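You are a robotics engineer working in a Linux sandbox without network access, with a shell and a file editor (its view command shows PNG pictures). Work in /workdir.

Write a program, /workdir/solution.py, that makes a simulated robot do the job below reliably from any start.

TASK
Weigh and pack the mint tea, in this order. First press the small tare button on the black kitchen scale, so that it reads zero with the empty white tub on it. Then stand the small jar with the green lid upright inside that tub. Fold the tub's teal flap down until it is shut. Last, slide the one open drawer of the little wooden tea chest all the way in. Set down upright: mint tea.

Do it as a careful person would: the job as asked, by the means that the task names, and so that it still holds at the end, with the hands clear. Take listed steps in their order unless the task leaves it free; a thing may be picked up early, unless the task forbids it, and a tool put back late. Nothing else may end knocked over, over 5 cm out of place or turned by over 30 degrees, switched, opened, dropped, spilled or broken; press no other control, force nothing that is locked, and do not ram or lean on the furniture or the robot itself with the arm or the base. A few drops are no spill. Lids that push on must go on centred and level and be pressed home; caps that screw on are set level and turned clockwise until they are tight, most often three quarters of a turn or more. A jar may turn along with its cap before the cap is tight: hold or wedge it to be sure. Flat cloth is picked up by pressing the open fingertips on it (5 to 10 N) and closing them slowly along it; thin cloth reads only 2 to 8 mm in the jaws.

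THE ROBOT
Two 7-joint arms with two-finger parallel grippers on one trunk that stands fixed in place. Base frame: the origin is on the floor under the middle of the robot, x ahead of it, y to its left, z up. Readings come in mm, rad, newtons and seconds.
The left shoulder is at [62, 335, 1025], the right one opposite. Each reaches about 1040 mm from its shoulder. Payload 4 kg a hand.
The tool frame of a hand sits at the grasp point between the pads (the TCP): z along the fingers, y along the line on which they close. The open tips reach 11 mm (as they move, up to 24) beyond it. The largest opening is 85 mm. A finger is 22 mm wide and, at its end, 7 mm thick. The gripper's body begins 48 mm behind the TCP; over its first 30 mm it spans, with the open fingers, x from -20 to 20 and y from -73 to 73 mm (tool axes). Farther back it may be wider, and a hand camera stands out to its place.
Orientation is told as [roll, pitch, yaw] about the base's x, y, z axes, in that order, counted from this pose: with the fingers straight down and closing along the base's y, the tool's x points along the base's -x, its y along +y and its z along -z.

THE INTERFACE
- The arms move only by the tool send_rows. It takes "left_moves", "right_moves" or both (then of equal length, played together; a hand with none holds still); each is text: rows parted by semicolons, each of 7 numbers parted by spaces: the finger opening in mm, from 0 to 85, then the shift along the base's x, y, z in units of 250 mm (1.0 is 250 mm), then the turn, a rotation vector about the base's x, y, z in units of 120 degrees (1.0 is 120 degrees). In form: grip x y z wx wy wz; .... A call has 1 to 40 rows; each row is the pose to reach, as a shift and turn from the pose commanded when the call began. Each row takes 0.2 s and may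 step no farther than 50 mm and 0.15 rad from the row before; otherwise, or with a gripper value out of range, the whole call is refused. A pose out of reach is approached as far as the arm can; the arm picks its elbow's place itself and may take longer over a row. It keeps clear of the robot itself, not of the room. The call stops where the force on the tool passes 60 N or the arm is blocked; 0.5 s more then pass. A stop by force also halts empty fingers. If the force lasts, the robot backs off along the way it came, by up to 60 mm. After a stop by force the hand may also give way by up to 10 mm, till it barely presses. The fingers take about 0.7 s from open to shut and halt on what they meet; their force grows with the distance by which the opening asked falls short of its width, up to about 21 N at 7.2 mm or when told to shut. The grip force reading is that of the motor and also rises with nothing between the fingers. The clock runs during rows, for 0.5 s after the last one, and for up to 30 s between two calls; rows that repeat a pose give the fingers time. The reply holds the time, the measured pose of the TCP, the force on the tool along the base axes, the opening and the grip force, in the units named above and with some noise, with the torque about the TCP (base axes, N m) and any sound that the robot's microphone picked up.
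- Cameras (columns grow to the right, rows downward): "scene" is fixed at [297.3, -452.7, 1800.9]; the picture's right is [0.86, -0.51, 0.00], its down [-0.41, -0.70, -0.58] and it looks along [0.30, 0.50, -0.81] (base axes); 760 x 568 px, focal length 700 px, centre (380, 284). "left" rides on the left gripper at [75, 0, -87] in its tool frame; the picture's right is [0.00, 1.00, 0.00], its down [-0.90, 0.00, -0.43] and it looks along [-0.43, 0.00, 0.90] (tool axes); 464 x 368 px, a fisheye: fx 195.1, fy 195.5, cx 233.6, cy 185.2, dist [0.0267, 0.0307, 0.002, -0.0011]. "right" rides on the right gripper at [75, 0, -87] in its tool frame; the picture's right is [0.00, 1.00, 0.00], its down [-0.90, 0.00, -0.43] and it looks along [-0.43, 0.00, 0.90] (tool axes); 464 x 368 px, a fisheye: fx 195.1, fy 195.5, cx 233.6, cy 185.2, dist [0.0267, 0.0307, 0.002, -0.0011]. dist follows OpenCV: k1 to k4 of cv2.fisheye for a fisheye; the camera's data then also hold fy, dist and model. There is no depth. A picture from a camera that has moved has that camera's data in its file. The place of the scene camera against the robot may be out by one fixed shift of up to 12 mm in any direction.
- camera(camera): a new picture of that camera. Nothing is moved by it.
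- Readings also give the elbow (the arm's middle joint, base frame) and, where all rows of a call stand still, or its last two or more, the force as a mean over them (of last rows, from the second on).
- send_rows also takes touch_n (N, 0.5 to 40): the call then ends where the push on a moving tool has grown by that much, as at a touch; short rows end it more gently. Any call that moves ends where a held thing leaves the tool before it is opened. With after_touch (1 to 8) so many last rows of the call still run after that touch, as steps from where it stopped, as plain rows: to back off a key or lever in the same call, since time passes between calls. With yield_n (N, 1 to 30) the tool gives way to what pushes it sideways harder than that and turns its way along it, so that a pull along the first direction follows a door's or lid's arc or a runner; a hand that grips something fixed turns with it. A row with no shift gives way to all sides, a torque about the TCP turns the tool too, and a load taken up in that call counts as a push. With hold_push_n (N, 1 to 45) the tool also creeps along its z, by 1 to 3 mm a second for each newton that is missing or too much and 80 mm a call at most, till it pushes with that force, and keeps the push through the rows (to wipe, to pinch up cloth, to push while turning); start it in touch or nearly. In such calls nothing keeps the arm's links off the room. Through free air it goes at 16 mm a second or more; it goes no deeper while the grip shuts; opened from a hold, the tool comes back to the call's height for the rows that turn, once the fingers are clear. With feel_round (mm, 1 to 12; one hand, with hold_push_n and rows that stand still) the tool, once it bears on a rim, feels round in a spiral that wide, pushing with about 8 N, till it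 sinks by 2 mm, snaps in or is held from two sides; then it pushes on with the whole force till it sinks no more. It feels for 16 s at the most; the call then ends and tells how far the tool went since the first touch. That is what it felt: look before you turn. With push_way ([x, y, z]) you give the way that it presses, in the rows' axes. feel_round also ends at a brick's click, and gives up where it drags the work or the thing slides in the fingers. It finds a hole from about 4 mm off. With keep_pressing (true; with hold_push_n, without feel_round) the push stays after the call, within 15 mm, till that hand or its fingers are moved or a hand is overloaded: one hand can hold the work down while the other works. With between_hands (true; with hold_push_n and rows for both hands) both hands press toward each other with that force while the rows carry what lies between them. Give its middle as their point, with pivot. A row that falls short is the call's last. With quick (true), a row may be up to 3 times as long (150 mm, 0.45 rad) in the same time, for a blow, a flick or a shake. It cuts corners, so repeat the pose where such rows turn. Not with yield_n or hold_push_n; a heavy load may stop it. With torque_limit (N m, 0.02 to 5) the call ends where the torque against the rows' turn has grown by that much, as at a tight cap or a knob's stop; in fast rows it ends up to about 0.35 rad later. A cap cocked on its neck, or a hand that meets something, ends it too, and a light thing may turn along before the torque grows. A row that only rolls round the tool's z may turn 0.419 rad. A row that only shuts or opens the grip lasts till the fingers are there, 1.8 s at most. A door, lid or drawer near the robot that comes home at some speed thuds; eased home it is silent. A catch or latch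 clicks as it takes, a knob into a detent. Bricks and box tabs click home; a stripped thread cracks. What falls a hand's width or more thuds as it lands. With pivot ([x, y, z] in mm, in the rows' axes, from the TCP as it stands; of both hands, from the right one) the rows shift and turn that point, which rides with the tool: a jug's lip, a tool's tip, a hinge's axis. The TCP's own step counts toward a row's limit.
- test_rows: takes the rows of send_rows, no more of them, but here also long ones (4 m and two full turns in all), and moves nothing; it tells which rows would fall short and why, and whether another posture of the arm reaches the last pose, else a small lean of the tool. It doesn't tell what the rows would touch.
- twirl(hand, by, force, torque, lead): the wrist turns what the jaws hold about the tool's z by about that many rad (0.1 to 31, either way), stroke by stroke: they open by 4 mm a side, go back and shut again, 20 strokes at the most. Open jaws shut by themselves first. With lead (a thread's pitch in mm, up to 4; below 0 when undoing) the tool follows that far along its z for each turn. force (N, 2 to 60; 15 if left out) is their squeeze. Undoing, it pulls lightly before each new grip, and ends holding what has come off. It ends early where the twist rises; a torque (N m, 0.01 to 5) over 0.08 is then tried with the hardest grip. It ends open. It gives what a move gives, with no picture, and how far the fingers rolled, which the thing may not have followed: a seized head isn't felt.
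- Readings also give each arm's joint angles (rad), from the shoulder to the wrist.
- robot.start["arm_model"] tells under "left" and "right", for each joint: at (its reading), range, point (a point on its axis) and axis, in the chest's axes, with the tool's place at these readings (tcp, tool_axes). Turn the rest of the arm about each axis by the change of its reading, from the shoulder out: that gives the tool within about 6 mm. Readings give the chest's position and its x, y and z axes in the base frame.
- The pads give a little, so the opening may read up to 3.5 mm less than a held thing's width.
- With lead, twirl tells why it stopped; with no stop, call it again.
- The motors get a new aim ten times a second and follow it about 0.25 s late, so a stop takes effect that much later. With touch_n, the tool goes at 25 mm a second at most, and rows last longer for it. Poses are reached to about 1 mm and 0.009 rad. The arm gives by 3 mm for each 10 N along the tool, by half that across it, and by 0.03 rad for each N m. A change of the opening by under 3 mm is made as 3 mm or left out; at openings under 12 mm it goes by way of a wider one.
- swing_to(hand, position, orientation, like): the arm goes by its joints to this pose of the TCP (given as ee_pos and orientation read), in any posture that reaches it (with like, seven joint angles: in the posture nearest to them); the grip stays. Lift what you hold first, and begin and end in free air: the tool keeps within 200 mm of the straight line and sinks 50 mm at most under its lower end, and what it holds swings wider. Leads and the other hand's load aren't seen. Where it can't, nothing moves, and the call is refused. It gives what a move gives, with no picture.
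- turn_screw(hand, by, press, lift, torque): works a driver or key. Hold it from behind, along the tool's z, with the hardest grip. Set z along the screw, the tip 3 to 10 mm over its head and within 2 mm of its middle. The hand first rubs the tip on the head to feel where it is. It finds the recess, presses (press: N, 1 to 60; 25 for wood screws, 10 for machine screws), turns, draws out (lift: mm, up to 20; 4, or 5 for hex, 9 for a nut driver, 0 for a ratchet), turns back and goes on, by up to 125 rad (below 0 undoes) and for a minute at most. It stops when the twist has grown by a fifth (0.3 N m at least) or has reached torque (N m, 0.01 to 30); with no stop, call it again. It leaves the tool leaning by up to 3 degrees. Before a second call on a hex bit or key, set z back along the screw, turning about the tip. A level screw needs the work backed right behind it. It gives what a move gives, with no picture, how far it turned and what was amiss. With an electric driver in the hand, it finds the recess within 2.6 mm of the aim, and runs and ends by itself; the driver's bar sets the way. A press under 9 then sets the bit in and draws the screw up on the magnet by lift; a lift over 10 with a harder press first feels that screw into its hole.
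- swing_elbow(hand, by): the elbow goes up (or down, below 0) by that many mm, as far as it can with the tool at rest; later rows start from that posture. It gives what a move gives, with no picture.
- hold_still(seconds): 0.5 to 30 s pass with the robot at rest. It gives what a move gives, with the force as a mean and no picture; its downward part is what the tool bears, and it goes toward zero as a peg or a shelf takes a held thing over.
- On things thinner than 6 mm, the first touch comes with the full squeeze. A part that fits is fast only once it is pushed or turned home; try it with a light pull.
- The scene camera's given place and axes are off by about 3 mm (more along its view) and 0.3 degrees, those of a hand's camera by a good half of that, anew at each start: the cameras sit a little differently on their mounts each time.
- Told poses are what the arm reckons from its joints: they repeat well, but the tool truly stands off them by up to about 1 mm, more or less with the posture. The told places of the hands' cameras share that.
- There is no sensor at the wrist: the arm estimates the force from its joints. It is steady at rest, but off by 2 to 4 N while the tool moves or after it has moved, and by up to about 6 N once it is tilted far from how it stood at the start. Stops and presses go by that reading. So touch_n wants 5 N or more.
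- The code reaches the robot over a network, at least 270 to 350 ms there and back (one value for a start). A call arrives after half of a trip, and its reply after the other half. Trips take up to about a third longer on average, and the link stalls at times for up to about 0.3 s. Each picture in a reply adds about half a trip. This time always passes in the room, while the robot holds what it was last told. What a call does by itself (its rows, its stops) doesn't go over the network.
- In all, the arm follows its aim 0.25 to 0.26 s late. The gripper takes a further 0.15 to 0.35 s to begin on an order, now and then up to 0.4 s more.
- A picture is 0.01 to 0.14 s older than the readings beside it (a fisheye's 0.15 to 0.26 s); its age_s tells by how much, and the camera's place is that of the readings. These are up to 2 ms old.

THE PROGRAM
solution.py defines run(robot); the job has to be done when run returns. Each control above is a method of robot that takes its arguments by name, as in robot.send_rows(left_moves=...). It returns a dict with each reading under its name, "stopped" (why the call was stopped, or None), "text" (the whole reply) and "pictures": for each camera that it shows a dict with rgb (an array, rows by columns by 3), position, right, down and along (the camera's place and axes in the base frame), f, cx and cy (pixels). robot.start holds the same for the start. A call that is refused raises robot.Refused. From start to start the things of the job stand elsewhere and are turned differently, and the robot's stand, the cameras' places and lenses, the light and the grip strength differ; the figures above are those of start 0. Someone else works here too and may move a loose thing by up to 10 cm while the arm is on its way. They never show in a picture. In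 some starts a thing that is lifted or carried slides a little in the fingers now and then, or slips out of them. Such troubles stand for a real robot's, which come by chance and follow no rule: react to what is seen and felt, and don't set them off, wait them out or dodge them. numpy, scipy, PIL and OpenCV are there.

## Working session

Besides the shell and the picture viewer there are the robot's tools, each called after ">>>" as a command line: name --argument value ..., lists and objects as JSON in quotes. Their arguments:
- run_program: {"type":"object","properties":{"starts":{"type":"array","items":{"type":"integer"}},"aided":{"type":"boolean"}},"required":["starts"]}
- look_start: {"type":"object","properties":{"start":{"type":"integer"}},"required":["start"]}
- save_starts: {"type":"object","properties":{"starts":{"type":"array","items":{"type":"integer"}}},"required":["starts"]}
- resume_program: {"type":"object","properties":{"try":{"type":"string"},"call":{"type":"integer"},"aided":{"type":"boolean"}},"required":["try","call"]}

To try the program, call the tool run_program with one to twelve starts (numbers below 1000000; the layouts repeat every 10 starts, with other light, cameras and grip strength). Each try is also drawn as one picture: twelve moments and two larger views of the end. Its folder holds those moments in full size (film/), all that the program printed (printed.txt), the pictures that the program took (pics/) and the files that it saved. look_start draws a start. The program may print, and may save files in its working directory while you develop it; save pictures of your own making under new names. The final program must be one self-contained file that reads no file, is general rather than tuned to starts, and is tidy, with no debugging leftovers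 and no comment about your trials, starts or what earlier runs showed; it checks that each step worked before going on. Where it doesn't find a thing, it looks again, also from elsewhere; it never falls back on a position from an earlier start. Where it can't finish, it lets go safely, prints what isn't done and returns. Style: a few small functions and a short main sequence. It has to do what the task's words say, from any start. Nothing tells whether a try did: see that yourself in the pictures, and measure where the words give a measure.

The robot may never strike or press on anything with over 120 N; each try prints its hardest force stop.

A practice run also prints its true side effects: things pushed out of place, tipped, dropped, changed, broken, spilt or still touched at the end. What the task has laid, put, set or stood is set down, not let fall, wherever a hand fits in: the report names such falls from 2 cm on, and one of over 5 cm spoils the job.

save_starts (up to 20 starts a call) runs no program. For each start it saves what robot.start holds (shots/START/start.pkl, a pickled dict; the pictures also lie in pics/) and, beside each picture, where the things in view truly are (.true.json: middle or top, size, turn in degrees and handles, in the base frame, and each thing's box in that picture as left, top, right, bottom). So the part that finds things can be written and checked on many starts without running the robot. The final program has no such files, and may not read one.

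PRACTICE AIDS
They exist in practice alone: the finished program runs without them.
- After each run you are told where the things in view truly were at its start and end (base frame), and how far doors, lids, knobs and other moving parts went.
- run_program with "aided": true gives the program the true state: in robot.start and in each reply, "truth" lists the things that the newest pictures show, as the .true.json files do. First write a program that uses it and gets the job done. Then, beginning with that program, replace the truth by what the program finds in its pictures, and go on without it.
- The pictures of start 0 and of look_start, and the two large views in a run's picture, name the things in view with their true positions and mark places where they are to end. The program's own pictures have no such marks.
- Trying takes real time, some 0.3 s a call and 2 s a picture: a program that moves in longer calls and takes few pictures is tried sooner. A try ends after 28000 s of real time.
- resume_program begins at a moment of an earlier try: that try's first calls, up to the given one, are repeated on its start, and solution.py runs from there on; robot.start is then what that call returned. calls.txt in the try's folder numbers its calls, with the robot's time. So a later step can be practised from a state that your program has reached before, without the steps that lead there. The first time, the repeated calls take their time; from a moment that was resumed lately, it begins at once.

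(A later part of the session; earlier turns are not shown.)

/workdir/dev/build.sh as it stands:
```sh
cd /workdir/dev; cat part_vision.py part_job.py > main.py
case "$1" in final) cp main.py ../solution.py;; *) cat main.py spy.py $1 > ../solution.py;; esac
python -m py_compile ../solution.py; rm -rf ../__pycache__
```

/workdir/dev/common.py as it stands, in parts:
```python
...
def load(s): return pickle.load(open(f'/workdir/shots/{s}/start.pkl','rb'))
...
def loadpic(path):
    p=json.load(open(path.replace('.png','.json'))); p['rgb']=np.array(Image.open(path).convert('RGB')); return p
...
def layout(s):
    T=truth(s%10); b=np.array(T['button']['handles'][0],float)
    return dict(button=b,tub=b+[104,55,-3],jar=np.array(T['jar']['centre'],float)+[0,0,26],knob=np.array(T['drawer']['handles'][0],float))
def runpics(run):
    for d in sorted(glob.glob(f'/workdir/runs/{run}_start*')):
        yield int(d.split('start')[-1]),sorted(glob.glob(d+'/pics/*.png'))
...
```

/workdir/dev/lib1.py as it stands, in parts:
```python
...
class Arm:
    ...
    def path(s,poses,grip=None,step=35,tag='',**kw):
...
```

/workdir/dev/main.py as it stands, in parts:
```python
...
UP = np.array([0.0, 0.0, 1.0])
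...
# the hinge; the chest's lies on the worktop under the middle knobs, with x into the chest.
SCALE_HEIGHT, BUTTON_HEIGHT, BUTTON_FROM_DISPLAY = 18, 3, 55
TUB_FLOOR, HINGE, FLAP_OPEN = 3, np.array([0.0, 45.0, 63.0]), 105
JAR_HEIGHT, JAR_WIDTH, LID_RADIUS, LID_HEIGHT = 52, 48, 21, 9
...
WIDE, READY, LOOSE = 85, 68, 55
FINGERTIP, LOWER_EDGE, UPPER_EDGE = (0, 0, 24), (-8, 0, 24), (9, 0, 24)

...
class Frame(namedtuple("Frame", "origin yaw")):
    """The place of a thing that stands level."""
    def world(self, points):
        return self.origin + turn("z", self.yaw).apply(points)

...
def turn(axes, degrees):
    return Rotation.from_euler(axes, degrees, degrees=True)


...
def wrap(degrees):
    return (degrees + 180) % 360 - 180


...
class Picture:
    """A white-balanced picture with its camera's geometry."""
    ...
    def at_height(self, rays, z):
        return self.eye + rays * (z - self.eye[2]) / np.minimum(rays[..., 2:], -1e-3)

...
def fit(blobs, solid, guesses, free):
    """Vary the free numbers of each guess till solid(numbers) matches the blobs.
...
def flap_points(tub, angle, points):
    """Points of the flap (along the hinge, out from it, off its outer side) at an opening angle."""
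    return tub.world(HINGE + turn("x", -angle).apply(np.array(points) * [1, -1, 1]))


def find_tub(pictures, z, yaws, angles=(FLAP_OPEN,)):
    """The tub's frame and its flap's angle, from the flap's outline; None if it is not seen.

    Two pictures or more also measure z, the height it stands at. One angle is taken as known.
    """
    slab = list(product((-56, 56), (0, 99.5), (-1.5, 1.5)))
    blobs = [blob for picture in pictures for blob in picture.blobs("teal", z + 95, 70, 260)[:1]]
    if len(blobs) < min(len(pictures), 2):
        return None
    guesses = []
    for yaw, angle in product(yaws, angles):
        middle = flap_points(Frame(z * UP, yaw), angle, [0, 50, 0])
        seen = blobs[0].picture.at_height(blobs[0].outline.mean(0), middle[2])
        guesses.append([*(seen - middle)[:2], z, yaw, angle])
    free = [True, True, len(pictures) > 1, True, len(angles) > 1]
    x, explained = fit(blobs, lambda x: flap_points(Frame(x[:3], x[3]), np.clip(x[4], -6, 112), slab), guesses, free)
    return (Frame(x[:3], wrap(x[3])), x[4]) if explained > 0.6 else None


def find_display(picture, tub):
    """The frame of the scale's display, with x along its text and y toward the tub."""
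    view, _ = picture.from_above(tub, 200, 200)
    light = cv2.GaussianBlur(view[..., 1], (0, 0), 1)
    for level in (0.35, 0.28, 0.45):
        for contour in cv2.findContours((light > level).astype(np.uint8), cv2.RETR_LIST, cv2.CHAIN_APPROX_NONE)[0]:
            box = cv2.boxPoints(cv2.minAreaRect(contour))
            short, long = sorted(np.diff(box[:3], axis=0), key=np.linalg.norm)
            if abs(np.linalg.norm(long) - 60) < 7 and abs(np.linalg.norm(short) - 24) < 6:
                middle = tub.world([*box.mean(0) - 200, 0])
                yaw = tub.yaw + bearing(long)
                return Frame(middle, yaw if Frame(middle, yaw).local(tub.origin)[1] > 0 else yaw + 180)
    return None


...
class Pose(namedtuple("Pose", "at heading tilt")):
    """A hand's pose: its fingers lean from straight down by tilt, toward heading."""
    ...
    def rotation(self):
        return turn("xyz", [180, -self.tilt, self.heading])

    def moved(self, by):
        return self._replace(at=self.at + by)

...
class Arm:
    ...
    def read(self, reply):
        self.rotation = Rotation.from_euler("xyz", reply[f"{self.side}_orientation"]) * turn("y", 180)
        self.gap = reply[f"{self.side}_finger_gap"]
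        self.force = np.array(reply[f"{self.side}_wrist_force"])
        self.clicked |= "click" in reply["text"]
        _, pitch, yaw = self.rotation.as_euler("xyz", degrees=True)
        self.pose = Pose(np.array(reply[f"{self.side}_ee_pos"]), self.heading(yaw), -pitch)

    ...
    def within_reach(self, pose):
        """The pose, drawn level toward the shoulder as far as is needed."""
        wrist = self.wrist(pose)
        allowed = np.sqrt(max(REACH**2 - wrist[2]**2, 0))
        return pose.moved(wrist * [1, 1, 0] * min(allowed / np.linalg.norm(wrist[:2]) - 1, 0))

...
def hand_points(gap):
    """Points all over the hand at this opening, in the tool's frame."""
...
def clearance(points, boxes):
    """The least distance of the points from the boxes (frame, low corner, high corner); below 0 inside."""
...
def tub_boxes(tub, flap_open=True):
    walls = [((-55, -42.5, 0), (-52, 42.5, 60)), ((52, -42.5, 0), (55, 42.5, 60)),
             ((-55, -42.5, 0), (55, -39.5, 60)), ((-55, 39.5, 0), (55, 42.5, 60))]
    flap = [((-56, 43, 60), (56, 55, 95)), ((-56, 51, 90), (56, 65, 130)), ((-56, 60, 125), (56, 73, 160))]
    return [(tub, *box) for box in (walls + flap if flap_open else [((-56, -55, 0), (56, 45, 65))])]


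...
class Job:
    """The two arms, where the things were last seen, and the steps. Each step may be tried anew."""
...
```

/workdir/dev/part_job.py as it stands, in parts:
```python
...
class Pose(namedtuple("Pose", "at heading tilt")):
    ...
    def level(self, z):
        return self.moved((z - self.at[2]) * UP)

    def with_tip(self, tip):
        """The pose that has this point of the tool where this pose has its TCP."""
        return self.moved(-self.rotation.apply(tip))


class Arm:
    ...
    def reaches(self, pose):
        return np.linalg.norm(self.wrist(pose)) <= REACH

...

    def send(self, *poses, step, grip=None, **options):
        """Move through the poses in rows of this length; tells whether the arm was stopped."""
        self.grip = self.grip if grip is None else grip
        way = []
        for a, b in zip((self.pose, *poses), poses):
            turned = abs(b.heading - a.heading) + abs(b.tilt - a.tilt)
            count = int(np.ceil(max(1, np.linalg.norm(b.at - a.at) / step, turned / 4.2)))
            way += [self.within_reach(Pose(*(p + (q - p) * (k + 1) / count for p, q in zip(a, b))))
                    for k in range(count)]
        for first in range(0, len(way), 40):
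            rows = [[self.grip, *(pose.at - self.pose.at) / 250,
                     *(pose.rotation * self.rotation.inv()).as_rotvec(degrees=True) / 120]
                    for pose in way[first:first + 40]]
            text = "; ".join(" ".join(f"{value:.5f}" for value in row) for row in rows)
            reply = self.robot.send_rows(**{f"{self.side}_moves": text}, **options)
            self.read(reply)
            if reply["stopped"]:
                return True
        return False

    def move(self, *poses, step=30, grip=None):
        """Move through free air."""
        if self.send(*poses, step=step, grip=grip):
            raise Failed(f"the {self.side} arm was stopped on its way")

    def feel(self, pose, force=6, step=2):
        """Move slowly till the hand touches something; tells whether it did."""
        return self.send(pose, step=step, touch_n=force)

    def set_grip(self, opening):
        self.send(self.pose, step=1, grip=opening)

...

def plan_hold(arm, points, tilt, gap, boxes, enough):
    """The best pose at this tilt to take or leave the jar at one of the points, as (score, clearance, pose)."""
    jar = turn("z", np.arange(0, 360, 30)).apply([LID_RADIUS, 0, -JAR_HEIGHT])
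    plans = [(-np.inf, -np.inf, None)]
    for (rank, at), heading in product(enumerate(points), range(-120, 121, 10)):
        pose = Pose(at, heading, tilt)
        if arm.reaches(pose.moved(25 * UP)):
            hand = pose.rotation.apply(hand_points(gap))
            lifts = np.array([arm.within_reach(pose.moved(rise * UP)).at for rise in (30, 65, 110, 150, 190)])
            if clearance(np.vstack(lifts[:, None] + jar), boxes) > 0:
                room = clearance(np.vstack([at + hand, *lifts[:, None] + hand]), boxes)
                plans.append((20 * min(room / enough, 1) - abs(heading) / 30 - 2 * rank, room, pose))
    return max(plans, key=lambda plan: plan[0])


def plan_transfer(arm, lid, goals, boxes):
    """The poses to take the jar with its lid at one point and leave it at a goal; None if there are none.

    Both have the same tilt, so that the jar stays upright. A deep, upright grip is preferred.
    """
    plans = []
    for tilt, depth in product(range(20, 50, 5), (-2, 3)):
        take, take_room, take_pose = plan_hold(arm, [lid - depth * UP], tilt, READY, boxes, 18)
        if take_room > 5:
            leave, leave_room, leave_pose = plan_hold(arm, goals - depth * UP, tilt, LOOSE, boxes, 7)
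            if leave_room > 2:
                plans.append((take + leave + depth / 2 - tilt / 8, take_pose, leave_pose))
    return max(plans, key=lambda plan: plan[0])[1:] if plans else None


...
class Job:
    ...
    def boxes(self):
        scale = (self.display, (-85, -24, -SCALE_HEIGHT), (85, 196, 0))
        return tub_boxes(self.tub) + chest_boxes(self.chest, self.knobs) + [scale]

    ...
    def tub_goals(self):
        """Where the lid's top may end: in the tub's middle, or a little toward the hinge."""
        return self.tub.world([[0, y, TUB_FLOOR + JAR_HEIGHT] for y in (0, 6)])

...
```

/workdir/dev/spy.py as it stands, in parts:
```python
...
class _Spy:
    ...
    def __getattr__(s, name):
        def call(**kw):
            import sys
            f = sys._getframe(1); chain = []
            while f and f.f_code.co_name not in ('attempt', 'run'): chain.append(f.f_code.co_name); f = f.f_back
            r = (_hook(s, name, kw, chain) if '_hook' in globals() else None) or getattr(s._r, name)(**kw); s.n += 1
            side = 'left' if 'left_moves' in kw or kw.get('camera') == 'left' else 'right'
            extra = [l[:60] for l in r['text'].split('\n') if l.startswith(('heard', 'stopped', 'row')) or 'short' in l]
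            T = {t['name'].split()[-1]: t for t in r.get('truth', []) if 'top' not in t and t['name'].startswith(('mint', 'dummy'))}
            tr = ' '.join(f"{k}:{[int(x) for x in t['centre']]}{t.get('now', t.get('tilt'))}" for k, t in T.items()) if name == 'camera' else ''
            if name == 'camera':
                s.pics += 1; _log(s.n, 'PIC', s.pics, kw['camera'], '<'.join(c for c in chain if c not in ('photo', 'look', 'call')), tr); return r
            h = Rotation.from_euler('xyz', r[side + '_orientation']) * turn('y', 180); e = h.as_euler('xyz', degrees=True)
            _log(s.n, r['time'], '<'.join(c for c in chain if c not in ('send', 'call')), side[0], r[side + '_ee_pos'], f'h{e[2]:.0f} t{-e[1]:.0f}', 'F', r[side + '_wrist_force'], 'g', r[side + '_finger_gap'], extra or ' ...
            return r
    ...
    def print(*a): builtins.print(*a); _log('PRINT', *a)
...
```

```bash
cd /workdir/dev; cat > a.py <<'E'
from common import *
import time
from main import *
np.set_printoptions(precision=1,suppress=True,linewidth=200)
class Rb: pass
s=3
Y=layout(s); rb=Rb(); rb.start=load(13); J=Job(rb); J.tub=Frame(Y['tub'],0); J.display=Frame(Y['button']+[0,55,-3],270); J.chest=Frame(Y['knob']+[115,0,-31],0); J.knobs={'green':115}
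arm=J.right
jar=np.vstack([turn("z", np.arange(0, 360, 20)).apply([24, 0, -z]) for z in (0,26,52)])
for h,t in ((0,25),(0,30),(10,30),(20,30)):
  p=Pose(np.array([764.5,2.6,992.7]),h,t); print(h,t)
  for rise in range(0,230,20):
    q=arm.within_reach(p.moved(rise*UP)); 
    print('  ',rise,q.at,*[round(clearance(q.at+x,tub_boxes(J.tub)),1) for x in (q.rotation.apply(hand_points(47)),q.rotation.apply(hand_points(68)),jar)]) if 60<rise<200 else 0
E
python a.py; cat ../runs/009_start13/calls.txt | sed -n 26,28p; ls ../runs/009_start13/film
```

```text
0 25
   80 [ 743.2  -10.  1072.7] 7.0 7.0 42.7
   100 [ 734.   -15.4 1092.7] 7.2 3.9 31.5
   120 [ 724.1  -21.3 1112.7] 2.5 6.5 20.5
   140 [ 713.4  -27.6 1132.7] 9.3 9.2 9.2
   160 [ 701.9  -34.4 1152.7] 10.9 14.7 -0.3
   180 [ 689.5  -41.7 1172.7] 30.5 35.2 2.7
0 30
   80 [ 764.5    2.6 1072.7] 15.0 15.0 66.1
   100 [ 757.6   -1.7 1092.7] 19.3 19.3 57.4
   120 [ 748.2   -7.4 1112.7] 24.5 21.5 46.7
   140 [ 738.1  -13.7 1132.7] 25.4 27.0 35.4
   160 [ 727.3  -20.4 1152.7] 32.3 31.7 23.4
   180 [ 715.6  -27.6 1172.7] 35.8 38.3 10.6
10 30
   80 [ 764.5    2.6 1072.7] 5.8 5.8 66.1
   100 [ 764.5    2.6 1092.7] 21.7 21.7 65.3
   120 [ 758.    -1.1 1112.7] 36.1 36.1 58.1
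   140 [ 747.7   -6.9 1132.7] 37.9 38.2 46.7
   160 [ 736.6  -13.2 1152.7] 44.7 45.9 34.8
   180 [ 724.6  -19.9 1172.7] 45.6 46.8 22.0
20 30
   80 [ 764.5    2.6 1072.7] 1.2 1.2 66.1
   100 [ 764.5    2.6 1092.7] 13.7 13.7 65.3
   120 [ 763.4    2.  1112.7] 33.6 33.6 64.1
   140 [ 752.8   -3.4 1132.7] 48.4 48.5 52.8
   160 [ 741.4   -9.2 1152.7] 51.0 53.2 41.0
   180 [ 729.2  -15.4 1172.7] 54.2 55.0 28.4
26 60.8 s camera
27 68.0 s send_rows
28 68.5 s camera
00_0s.png
01_21s.png
02_32s.png
03_47s.png
04_60s.png
05_73s.png
06_81s.png
07_98s.png
08_113s.png
09_128s.png
10_146s.png
11_158s.png
```

```bash
cd /workdir; grep -h "feel<tare" runs/008*/log.txt runs/009*/log.txt | cut -c1-120; cd dev; cat > a.py <<'E'
from common import *
import main
from main import *
np.set_printoptions(precision=1,suppress=True,linewidth=200)
for run in ('008','009'):
  for s,fs in runpics(run):
    fs=fs[3:]; Y=layout(s); P=[Picture(loadpic(f)) for f in fs[:4]]
    a=find_tub(P[:3],900,range(0,360,60))[0]
    b=find_tub([P[3],P[1],P[0]],a.origin[2],[a.yaw])[0]
    print(s,a.origin-Y['tub'],b.origin-Y['tub'],round(b.yaw,1))
    log=open(os.path.dirname(fs[0])+'/../log.txt').read().split('\n')
    for l in log:
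        if ' PIC ' in l and ('right pack_jar' in l or 'look_down<see_tub' in l or 'held_jar<carry' in l or 'see_jar' in l) and 'lid:' in l and 'tub:' in l and '-0.0 ' not in l.split('lid:')[1][:22]:
            k=int(l.split()[2]); t=np.array(eval(l.split('tub:')[1].split(']')[0]+']'))-[0,0,30]; p=Picture(loadpic(fs[k-1]))
            out=[]
            for ang in ((105,),(105,104)):
                f=find_tub([p],958,[0],ang); out.append(f and (f[0].origin[:2]-t[:2],round(f[0].yaw,1),round(f[1],1)))
            print('   ',k,l.split()[4][:24],l.split('lid:')[1].split(']')[1].split()[0],*out)
E
python a.py | sed 's/np.float64//g; s/array//g'
```

```text
13 37.9 feel<tare r [486.5,-235.3,984.8] h20 t25 F [2.7,-0.5,3.6] g 0.0 ['heard: click','stopped in row 12 (right hand):
13 37.3 feel<tare r [590.6,-125.6,985.1] h20 t25 F [-0.2,-1.1,1.5] g 0.0 ['heard: click','stopped in row 10 (right hand)
13 38.2 feel<tare r [640.0,-7.7,985.3] h20 t25 F [-1.6,0.7,5.3] g 0.0 ['heard: click'] 
13 38.0 feel<tare r [533.4,-186.3,985.1] h20 t25 F [1.5,-0.2,4.7] g 0.0 ['heard: click','stopped in row 12 (right hand):
10 [ 1.  -1.2  1.5] [-1.3 -1.2  1.9] -0.0
    7 look_down<see_jar<pack_j 105.0 None None
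    11 held_jar<carry<pack_jar 105.0 (([-0.3, -1. ]), (-0.0), (105.0)) (([-0.3, -1.3]), (-0.0), (105.3))
    12 pack_jar 105.0 (([-0.1, -1.2]), (0.0), (105.0)) (([-0. , -1.5]), (-0.0), (105.2))
    13 held_jar<carry<pack_jar 105.0 (([-0.1,  0.2]), (-0.1), (105.0)) (([-0.2, -0.7]), (-0.2), (105.7))
    14 held_jar<carry<pack_jar 105.0 (([ 0.1, -0.3]), (-0.2), (105.0)) (([ 0.1, -0.9]), (-0.2), (105.5))
    16 look_down<see_jar<pack_j 105.0 (([-1.6, -0.4]), (-0.0), (105.0)) (([-1.7, -0.8]), (-0.1), (105.4))
    17 look_down<see_tub<shut_f 105.0 (([-0.9, -0.1]), (-0.1), (105.0)) (([-0.9, -0.4]), (-0.1), (105.4))
11 [2.2 3.9 1.3] [-0.6  1.3 -3.2] -0.1
    7 look_down<see_jar<pack_j 105.0 (([-3.9,  2.2]), (0.5), (105.0)) (([-4.2,  2.9]), (0.5), (104.5))
    11 held_jar<carry<pack_jar 105.0 (([-1.8,  0.7]), (0.0), (105.0)) (([-1.8,  0.7]), (0.0), (105.0))
    12 pack_jar 105.0 (([-2.2,  0.7]), (0.0), (105.0)) (([-2.2,  0.8]), (-0.0), (104.9))
    13 held_jar<carry<pack_jar 105.0 (([-2.8,  0.3]), (-0.3), (105.0)) (([-3. ,  0.8]), (-0.3), (104.4))
    14 held_jar<carry<pack_jar 105.0 (([ 1. , -0.2]), (-0.4), (105.0)) (([1.3, 0.6]), (-0.2), (104.2))
    16 look_down<see_jar<pack_j 105.0 (([0.8, 1. ]), (0.7), (105.0)) (([1. , 1.6]), (0.9), (104.5))
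    17 look_down<see_tub<shut_f 105.0 (([-0.3,  0.5]), (-0.1), (105.0)) (([-0.2,  0.8]), (-0.1), (104.8))
12 [-1.5  2.1  3.5] [-2.6  0.6  3. ] -0.1
    7 look_down<see_jar<pack_j 105.0 (([-8.5, -0.1]), (-2.1), (105.0)) (([-7.2, -1. ]), (-1.4), (106.1))
    10 look_down<see_jar<pack_j 105.0 (([-9. , -0.3]), (-2.4), (105.0)) (([-7.8, -1.5]), (-1.7), (106.4))
    14 held_jar<carry<pack_jar 105.0 (([-2.1,  0.5]), (0.0), (105.0)) (([-2.1, -0.1]), (0.0), (105.6))
    15 pack_jar 105.0 (([-2.1,  0.4]), (0.0), (105.0)) (([-2. , -0.3]), (0.0), (105.7))
    16 held_jar<carry<pack_jar 105.0 (([-2.6,  0.5]), (-0.2), (105.0)) (([-2.5, -0.8]), (-0.1), (106.3))
    17 held_jar<carry<pack_jar 105.0 (([-2.4,  0.8]), (-0.1), (105.0)) (([-2.5, -0.4]), (0.0), (106.2))
    19 look_down<see_jar<pack_j 105.0 (([-1.9,  1.2]), (-0.0), (105.0)) (([-1.9,  0.4]), (-0.0), (105.8))
    20 look_down<see_tub<shut_f 105.0 (([-1.4,  1.6]), (0.1), (105.0)) (([-1.3,  0.8]), (0.1), (105.8))
13 [-4.   0.2  1.8] [-2.7 -0.2 -2.2] 0.1
    7 look_down<see_jar<pack_j 105.0 (([-4. ,  0.8]), (2.0), (105.0)) (([-3.5,  1.1]), (2.2), (104.7))
    11 held_jar<carry<pack_jar 102.4 (([-2.1, -5.8]), (-1.4), (105.0)) (([-2.2, -2.8]), (-1.4), (102.9))
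    12 pack_jar 102.4 (([-2.2, -5.8]), (-1.3), (105.0)) (([-2.4, -2.8]), (-1.3), (102.9))
    13 held_jar<carry<pack_jar 102.4 (([-1.5, -5.1]), (-1.5), (105.0)) (([-1.5, -1.8]), (-1.4), (102.7))
    14 held_jar<carry<pack_jar 102.4 (([-2.1, -5.3]), (-1.7), (105.0)) (([-2.2, -1.7]), (-1.5), (102.4))
    16 look_down<see_jar<pack_j 102.4 (([-3.4, -4.1]), (-2.0), (105.0)) (([-0.7, -1.4]), (-0.1), (102.2))
    17 look_down<see_tub<shut_f 102.4 (([-2.1, -4.5]), (-1.1), (105.0)) (([-2.2, -2. ]), (-1.3), (102.7))
```

```bash
cd /workdir/dev; sed -i "s/extra = \[l\[:60\] for l in/extra = [l.replace('the force on the tool','f')[:130] for l in/" spy.py; cat > x_flap.py <<'E'

def _run(robot):
    print(list(robot.start.keys()))
    robot.start.setdefault('arm_model', {'right': {'point': [0, [63, -334.5, 0]]}, 'left': {'point': [0, [63, 334.5, 0]]}})
    arm = Arm(robot, 'right'); tub = Frame(np.array([642., -132, 958]), -1)
    lean = (0, TILT)
    behind = lambda a: flap_points(tub, a, [0, 84 if a < 60 else 88, 9])
    start = behind(105) + [0, 22, 0]; start[2] = behind(90)[2]
    sweep = [Pose(p, *lean).with_tip(FINGERTIP) for p in [start] + [behind(a) for a in np.arange(100, 12, -6)]]
    seat = Pose(flap_points(tub, 0, [0, 83, 1.5]), *lean).with_tip(LOWER_EDGE)
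    arm.move(sweep[0].level(1211), sweep[0].moved(35 * UP), grip=0)
    arm.move(*sweep, seat.moved(16 * UP), step=8)
    arm.feel(seat.moved(-3 * UP), force=5)
    for _ in range(25):
        if arm.clicked or arm.force[2] > 38: break
        arm.send(arm.pose.moved(-2 * UP), step=1, touch_n=20)
    arm.move(arm.pose.moved(60 * UP), step=15)
TILT = 50
E
bash build.sh x_flap.py
```

```text
(no output)
```

>>> resume_program --try "009_start13" --call 42 --aided true

```text
start 13: the program ran to its end; ended at 119 s after 11 calls; force stops 0; side effects: none; picture: runs/010_start13/film.png
truly, at the start (base frame, mm): kitchen scale tare button middle [538.0, -185.0, 959.0], slid to -0.0 (shut 0.0, open 2.0); mint tea jar middle [767.0, 3.0, 966.0], turned 67.0 degrees; dummy keeper tub top [642.0, -130.0, 961.0], turned 0.0 degrees; dummy keeper lid middle [642.0, -72.0, 1071.0], turned to 105.0 degrees (shut 0.0, open 105.0); mint tea drawer middle [846.0, 100.0, 972.0], slid to 115.0 (shut 0.0, open 115.0); dummy keeper tub middle [642.0, -130.0, 988.0], turned 0.0 degrees; kitchen scale middle [624.0, -130.0, 949.0], turned -90.0 degrees
truly, at the end (base frame, mm): kitchen scale tare button middle [538.0, -185.0, 959.0], slid to -0.0 (shut 0.0, open 2.0); mint tea jar middle [641.0, -136.0, 988.0], turned 146.0 degrees; dummy keeper lid middle [642.0, -138.0, 1021.0], turned to -0.0 degrees (shut 0.0, open 105.0); mint tea drawer middle [846.0, 100.0, 972.0], slid to 115.0 (shut 0.0, open 115.0); dummy keeper tub middle [642.0, -132.0, 988.0], turned -2.0 degrees; kitchen scale middle [624.0, -130.0, 949.0], turned -90.0 degrees; used tea mug middle [844.0, -267.0, 986.0], turned -90.0 degrees; used beaker middle [844.0, -400.0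, 985.0], turned -90.0 degrees; mango baby food middle [716.0, 366.0, 995.0], turned -18.0 degrees; berry tea jar middle [950.0, -2.0, 1062.0], turned -85.0 degrees; berry tea drawer middle [961.0, -2.0, 1055.0], slid to 0.0 (shut 0.0, open 115.0); camomile tea jar middle [950.0, -2.0, 979.0], turned -88.0 degrees; camomile tea drawer middle [961.0, -2.0, 972.0], slid to 0.0 (shut 0.0, open 115.0); baby jar carousel middle [740.0, 440.0, 969.0], turned to -0.0 degrees (shut 0.0, open 360.0); berry tea jar middle [1012.0, -2.0, 1062.0], turned -99.0 degrees; fennel tea jar middle [950.0, 100.0, 1062.0], turned -105.0 degrees
truly, parts that move: kitchen scale tare button slides from 0 (shut) to 2 (open) mm: -0 at the start, -0 to 1.6 on the way, -0 at the end; dummy keeper lid turns from 0 (shut) to 105 (open) degrees: 105 at the start, -0 to 105 on the way, -0 at the end; mint tea drawer slides from 0 (shut) to 115 (open) mm: 115 at the start, 115 to 115 on the way, 115 at the end; baby jar carousel turns from 0 (shut) to 360 (open) degrees: -0 at the start, -0 to -0 on the way, -0 at the end; berry tea drawer slides from 0 (shut) to 115 (open) mm: 0 at the start, 0 to 0 on the way, 0 at the end; fennel tea drawer slides from 0 (shut) to 115 (open) mm: 0 at the start, 0 to 0 on the way, 0 at the end; camomile tea drawer slides from 0 (shut) to 115 (open) mm: 0 at the start, 0 to 0 on the way, 0 at the end; rooibos tea drawer slides from 0 (shut) to 115 (open) mm: 0 at the start, 0 to 0 on the way, 0 at the end
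['stopped', 'text', 'time', 'left_ee_pos', 'left_orientation', 'left_wrist_force', 'left_torque', 'left_finger_gap', 'left_finger_force', 'left_joint angles', 'left_elbow', 'right_ee_pos', 'right_orientation', 'right_wrist_force', 'right_torque', 'right_finger_gap', 'right_finger_force', 'right_joint angles', 'right_elbow', "right joints allow a turn about the tool's z of", 'chest position', 'chest axes', 'truth', 'pictures', 'arm_model']
```

```bash
cd /workdir; cat runs/010*/log.txt | cut -c1-250
```

```text
PRINT ['stopped','text','time','left_ee_pos','left_orientation','left_wrist_force','left_torque','left_finger_gap','left_finger_force','left_joint angles','left_elbow','right_ee_pos','right_orientation','right_wrist_force','right_torque','right_finge
1 97.0 move<_run r [624.3,-33.2,1159.3] h0 t50 F [-1.1,0.7,2.7] g 0.0  
2 105.8 move<_run r [627.9,-170.1,1059.1] h-0 t50 F [-1.1,1.2,1.9] g 0.0  
3 108.5 feel<_run r [629.0,-168.8,1051.2] h0 t50 F [-0.5,-0.3,4.4] g 0.0 ["stopped in row 9 (right hand): f changed by as much as was asked; the commanded pose now lies on the row's line,as far along as t"] 
4 109.7 _run r [629.2,-169.7,1050.9] h-0 t50 F [-1.1,-0.8,6.1] g 0.0  
5 111.0 _run r [629.2,-169.6,1050.8] h-0 t50 F [-1.6,-1.5,8.3] g 0.0  
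6 112.3 _run r [629.1,-169.7,1050.4] h-0 t51 F [-2.4,-1.1,10.7] g 0.0  
7 113.6 _run r [629.0,-169.7,1050.0] h-0 t51 F [-1.5,0.1,13.2] g 0.0  
8 115.0 _run r [629.0,-169.7,1049.8] h-0 t51 F [-1.9,0.1,14.7] g 0.0  
9 116.3 _run r [629.0,-169.8,1049.5] h-0 t51 F [-2.7,-0.4,17.6] g 0.0  
10 117.5 _run r [629.2,-169.1,1047.1] h-1 t51 F [-2.0,1.0,17.8] g 0.0 ['heard: click'] 
11 119.2 move<_run r [628.8,-170.2,1096.5] h-0 t50 F [-1.1,0.8,0.5] g 0.0  
```

```bash
cd /workdir/dev; cp part_job.py old_job_v1.py; cp part_vision.py old_vision_v1.py; python - <<'E'
s=open('part_vision.py').read()
s=s.replace('FINGERTIP, LOWER_EDGE, UPPER_EDGE = (0, 0, 24), (-8, 0, 24), (9, 0, 24)','FINGERTIP, LOWER_EDGE, UPPER_EDGE = (0, 0, 24), (-11, 0, 24), (9, 0, 24)')
s=s.replace('SCALE_HEIGHT, BUTTON_HEIGHT, BUTTON_FROM_DISPLAY = 18, 3, 55','SCALE_HEIGHT, BUTTON_HEIGHT, BUTTON_TRAVEL, BUTTON_FROM_DISPLAY = 18, 3, 2, 55')
old=s[s.index('def find_tub'):s.index('def find_display')]
new='''def find_tub(pictures, z, yaws, angles):
    """The tub's frame and its flap's angle, from the flap's outline; None if it is not seen.

    The fit starts from each of the yaws and angles. One picture measures the flap's angle;
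    two or more take it as given and measure z, the height that the tub stands at.
    """
    slab = list(product((-56, 56), (0, 99.5), (-1.5, 1.5)))
    blobs = [blob for picture in pictures for blob in picture.blobs("teal", z + 95, 70, 260)[:1]]
    if len(blobs) < min(len(pictures), 2):
        return None
    guesses = []
    for yaw, angle in product(yaws, angles):
        middle = flap_points(Frame(z * UP, yaw), angle, [0, 50, 0])
        seen = blobs[0].picture.at_height(blobs[0].outline.mean(0), middle[2])
        guesses.append([*(seen - middle)[:2], z, yaw, angle])
    free = [True, True, len(pictures) > 1, True, len(pictures) == 1]
    x, explained = fit(blobs, lambda x: flap_points(Frame(x[:3], x[3]), np.clip(x[4], -6, 112), slab), guesses, free)
    return (Frame(x[:3], wrap(x[3])), x[4]) if explained > 0.6 else None


'''
s=s.replace(old,new)
open('part_vision.py','w').write(s)

s=open('part_job.py').read()
# --- arm
old=s[s.index('    def send(self'):s.index('        for first in range')]
new='''    def way(self, poses, step):
        """Poses at most a step apart, from the first of these through the others."""
        way = []
        for a, b in zip(poses, poses[1:]):
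            turned = abs(b.heading - a.heading) + abs(b.tilt - a.tilt)
            count = int(np.ceil(max(1, np.linalg.norm(b.at - a.at) / step, turned / 4.2)))
            way += [Pose(*(p + (q - p) * (k + 1) / count for p, q in zip(a, b))) for k in range(count)]
        return [self.within_reach(pose) for pose in way]

    def send(self, *poses, step, grip=None, **options):
        """Move through the poses in rows of this length; tells whether the arm was stopped."""
        self.grip = self.grip if grip is None else grip
        way = self.way([self.pose, *poses], step)
'''
s=s.replace(old,new)
s=s.replace('''    def set_grip(self, opening):''','''    def press(self, pose, most):
        """Press down near a pose, harder and harder till there is a click; tells whether there was one."""
        self.clicked = False
        if self.feel(pose.moved(-10 * UP)):
            for _ in range(25):
                if self.clicked or self.force[2] > most:
                    break
                self.send(self.pose.moved(-2 * UP), step=1)
        return self.clicked

    def set_grip(self, opening):''')
# --- planning
old=s[s.index('def plan_hold'):s.index('def plan_transfer')]
new='''def swept(way, gap):
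    """The points that the hand passes on a way, and those that a jar in it passes."""
    ring = turn("z", np.arange(0, 360, 20)).apply([JAR_WIDTH / 2, 0, 0])
    jar = np.vstack([ring - depth * UP for depth in (15, 35, JAR_HEIGHT + 2)])
    return (np.vstack([pose.at + pose.rotation.apply(hand_points(gap)) for pose in way]),
            np.vstack([pose.at + jar for pose in way]))


def plan_hold(arm, points, tilt, gap, boxes, enough):
    """The best pose at this tilt to take or leave the jar at one of the points, as (score, clearance, pose)."""
    plans = [(-np.inf, -np.inf, None)]
    for (rank, at), heading in product(enumerate(points), range(-120, 121, 10)):
        pose = Pose(at, heading, tilt)
        if arm.reaches(pose.moved(25 * UP)):
            hand, _ = swept([pose] + arm.way([pose, pose.moved(100 * UP)], 20), gap)
            room = clearance(hand, boxes)
            plans.append((20 * min(room / enough, 1) - abs(heading) / 30 - 2 * rank, room, pose))
    return max(plans, key=lambda plan: plan[0])


def plan_carry(arm, take, leave, boxes, heights):
    """Three poses that bring the jar from over one pose to over another: low, and round what is in the way."""
    plans = []
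    for (rank, z), share, back in product(enumerate(heights), (0.5, 0.8), (0, 60, 120, 180)):
        bend = Pose(*(p + (q - p) * share for p, q in zip(take, leave))).moved([-back, 0, 0])
        poses = [take.level(z), bend.level(z), leave.level(z)]
        way = [pose for pose in arm.way([take, *poses, leave], 15) if pose.at[2] >= heights[0]]
        room = clearance(np.vstack(swept(way, JAR_WIDTH)), boxes)
        plans.append((min(room, 15) - 1.5 * rank - back / 200, poses))
    return max(plans, key=lambda plan: plan[0])[1]


'''
s=s.replace(old,new)
open('part_job.py','w').write(s)
E
cat part_vision.py part_job.py > main.py
cat > a.py <<'E'
from common import *
import time
from main import *
np.set_printoptions(precision=0,suppress=True,linewidth=200)
class Rb: pass
for s in range(10):
    Y=layout(s); rb=Rb(); rb.start=load(s); J=Job(rb); J.tub=Frame(Y['tub'],0); J.display=Frame(Y['button']+[0,55,-3],270); J.chest=Frame(Y['knob']+[115,0,-31],0); J.knobs={'green':115}
    t=time.time(); p=plan_transfer(J.right,Y['jar'],J.tub_goals(),J.boxes()); t1=time.time()-t
    H=940+np.array([155,180,210,240,270])
    w=plan_carry(J.right,*p,J.boxes(),H); t2=time.time()-t-t1
    way=[q for q in J.right.way([p[0],*w,p[1]],8)]
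    low=[q for q in way if q.at[2]>=H[0]]
    print(s,round(t1,1),round(t2,1),[(q.heading,q.tilt) for q in p],w[1].at,[round(clearance(x,J.boxes()[:-1]),1) for x in swept(low,48)+swept(way,48)])
E
python a.py
```

```text
0 1.2 0.8 [(10, 25), (80, 25)] [ 628.  -14. 1210.] [np.float64(26.9), np.float64(19.4), np.float64(9.4), np.float64(15.9)]
1 0.3 0.6 [(10, 40), (90, 40)] [ 532.  -29. 1150.] [np.float64(16.0), np.float64(14.1), np.float64(4.8), np.float64(14.1)]
2 0.2 0.7 [(30, 45), (80, 45)] [ 533.  116. 1180.] [np.float64(21.7), np.float64(14.7), np.float64(2.7), np.float64(9.9)]
3 0.5 0.5 [(0, 30), (80, 30)] [ 704.  -64. 1210.] [np.float64(20.2), np.float64(8.9), np.float64(6.7), np.float64(8.9)]
4 0.6 0.5 [(40, 30), (80, 30)] [ 532. -126. 1150.] [np.float64(16.8), np.float64(14.0), np.float64(8.0), np.float64(0.4)]
5 1.1 0.6 [(0, 25), (80, 25)] [ 514. -114. 1095.] [np.float64(23.6), np.float64(15.0), np.float64(9.4), np.float64(14.6)]
6 0.8 0.7 [(0, 30), (60, 30)] [ 634. -118. 1180.] [np.float64(18.6), np.float64(15.3), np.float64(2.5), np.float64(12.8)]
7 0.7 0.5 [(10, 30), (80, 30)] [ 455.  -79. 1180.] [np.float64(25.7), np.float64(18.1), np.float64(8.0), np.float64(15.9)]
8 1.2 0.7 [(0, 25), (80, 25)] [ 417.  -59. 1180.] [np.float64(26.9), np.float64(16.3), np.float64(9.4), np.float64(15.9)]
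9 0.8 0.5 [(0, 25), (70, 25)] [ 531.  -62. 1120.] [np.float64(22.3), np.float64(14.6), np.float64(5.5), np.float64(14.3)]
```

```bash
cd /workdir/dev; python - <<'E'
s=open('part_job.py').read()
old=s[s.index('def plan_carry'):s.index('def plan_transfer')]
new='''def plan_carry(arm, take, leave, tub, boxes):
    """Poses that bring the jar from over one pose to over another: as low as can be, round the flap or over it."""
    round_flap = tub.world([[-90, 145, 0], [-140, 85, 0], [-125, 0, 0]])
    lowest = tub.origin[2] + 135
    plans = []
    for rise, count in product((0, 30, 60, 90, 120), range(4)):
        bends = [take._replace(at=point) for point in round_flap[3 - count:]]
        poses = [pose.level(lowest + rise) for pose in (take, *bends, leave)]
        way = [pose for pose in arm.way([take, *poses, leave], 15) if pose.at[2] > lowest - 1]
        room = clearance(np.vstack(swept(way, JAR_WIDTH)), boxes)
        plans.append((min(room, 13) - rise / 25 - count / 4, poses))
    return max(plans, key=lambda plan: plan[0])[1]


'''
s=s.replace(old,new)
open('part_job.py','w').write(s)
E
cat part_vision.py part_job.py > main.py
sed -i 's/w=plan_carry(J.right,\*p,J.boxes(),H)/w=plan_carry(J.right,*p,J.tub,J.boxes())/; s/w\[1\].at,/len(w)-2,w[0].at[2],/; s/q.at\[2\]>=H\[0\]/q.at[2]>=1092/; s/round(clearance(x,J.boxes()\[:-1\]),1)/float(round(clearance(x,J.boxes()[:-1]),1))/' a.py; python a.py
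```

```text
0 1.1 0.5 [(10, 25), (80, 25)] 2 1093.0 [17.9, 19.4, 9.4, 15.9]
1 0.3 0.5 [(10, 40), (90, 40)] 3 1093.0 [17.5, 19.4, 4.8, 15.9]
2 0.2 0.4 [(30, 45), (80, 45)] 1 1093.0 [12.8, 13.7, 2.7, 9.9]
3 0.6 0.5 [(0, 30), (80, 30)] 3 1123.0 [18.6, 19.4, 6.7, 15.9]
4 0.6 0.4 [(40, 30), (80, 30)] 2 1123.0 [16.9, 19.4, 8.0, 0.4]
5 1.0 0.3 [(0, 25), (80, 25)] 1 1093.0 [16.7, 19.4, 9.4, 14.7]
6 0.8 0.5 [(0, 30), (60, 30)] 1 1093.0 [14.0, 19.4, 2.5, 12.9]
7 0.7 0.5 [(10, 30), (80, 30)] 3 1093.0 [16.8, 19.4, 8.0, 15.9]
8 1.2 0.5 [(0, 25), (80, 25)] 1 1093.0 [16.7, 19.4, 9.4, 15.9]
9 0.8 0.4 [(0, 25), (70, 25)] 1 1093.0 [15.2, 19.4, 5.5, 14.5]
```

```bash
cd /workdir/dev; cat > b.py <<'E'
from common import *
from main import *
from multiprocessing import Pool
class Rb: pass
rb=Rb(); rb.start=load(0); J=Job(rb)
def f(a):
    x,y=a; J.tub=Frame(np.array([x,y,958.]),0); out=''
    for arm in J.arms:
        r=[(plan_hold(arm,J.tub_goals()+2*UP,t,LOOSE,tub_boxes(J.tub),70),t) for t in range(20,55,5)]
        b=max(r,key=lambda q:q[0][1]); out+=f"{arm.side[0]}{max(b[0][1],-9):3.0f}/{b[0][2].heading if b[0][2] else 0:4d} "
    return out
xs=(580,660,740,820); ys=(-250,-150,-50,50,150,250,350)
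with Pool(8) as p: R=p.map(f,[(x,y) for y in ys for x in xs])
for i,y in enumerate(ys): print(f'{y:5d}',' | '.join(R[i*4:i*4+4]))
E
nproc; time python b.py
```

```text
2
 -250 l -6/   0 r 10/  90  | l -7/ -10 r 10/  90  | l -7/ -40 r  7/  80  | l -9/   0 r  2/  50 
 -150 l -6/   0 r 10/  90  | l -6/   0 r 10/  90  | l -6/   0 r  7/  80  | l -7/ -30 r  1/  50 
  -50 l -0/  50 r 10/  90  | l -1/  40 r 10/  90  | l -6/   0 r  6/  80  | l -6/   0 r  1/  50 
   50 l  9/  80 r 10/  90  | l  3/  50 r 10/  90  | l -1/  40 r  4/  60  | l -6/   0 r -0/  50 
  150 l 10/  90 r 10/  90  | l  6/  60 r  6/  80  | l  2/  50 r  1/  50  | l -1/  40 r -0/  50 
  250 l 10/  90 r  8/  90  | l 10/  90 r  1/  50  | l  6/  60 r -0/  50  | l -0/  50 r -9/   0 
  350 l 10/  90 r -0/  50  | l 10/  90 r -0/  50  | l  6/  60 r -9/   0  | l  1/  50 r -9/   0 
real	0m6.355s
user	0m11.940s
sys	0m0.146s
```

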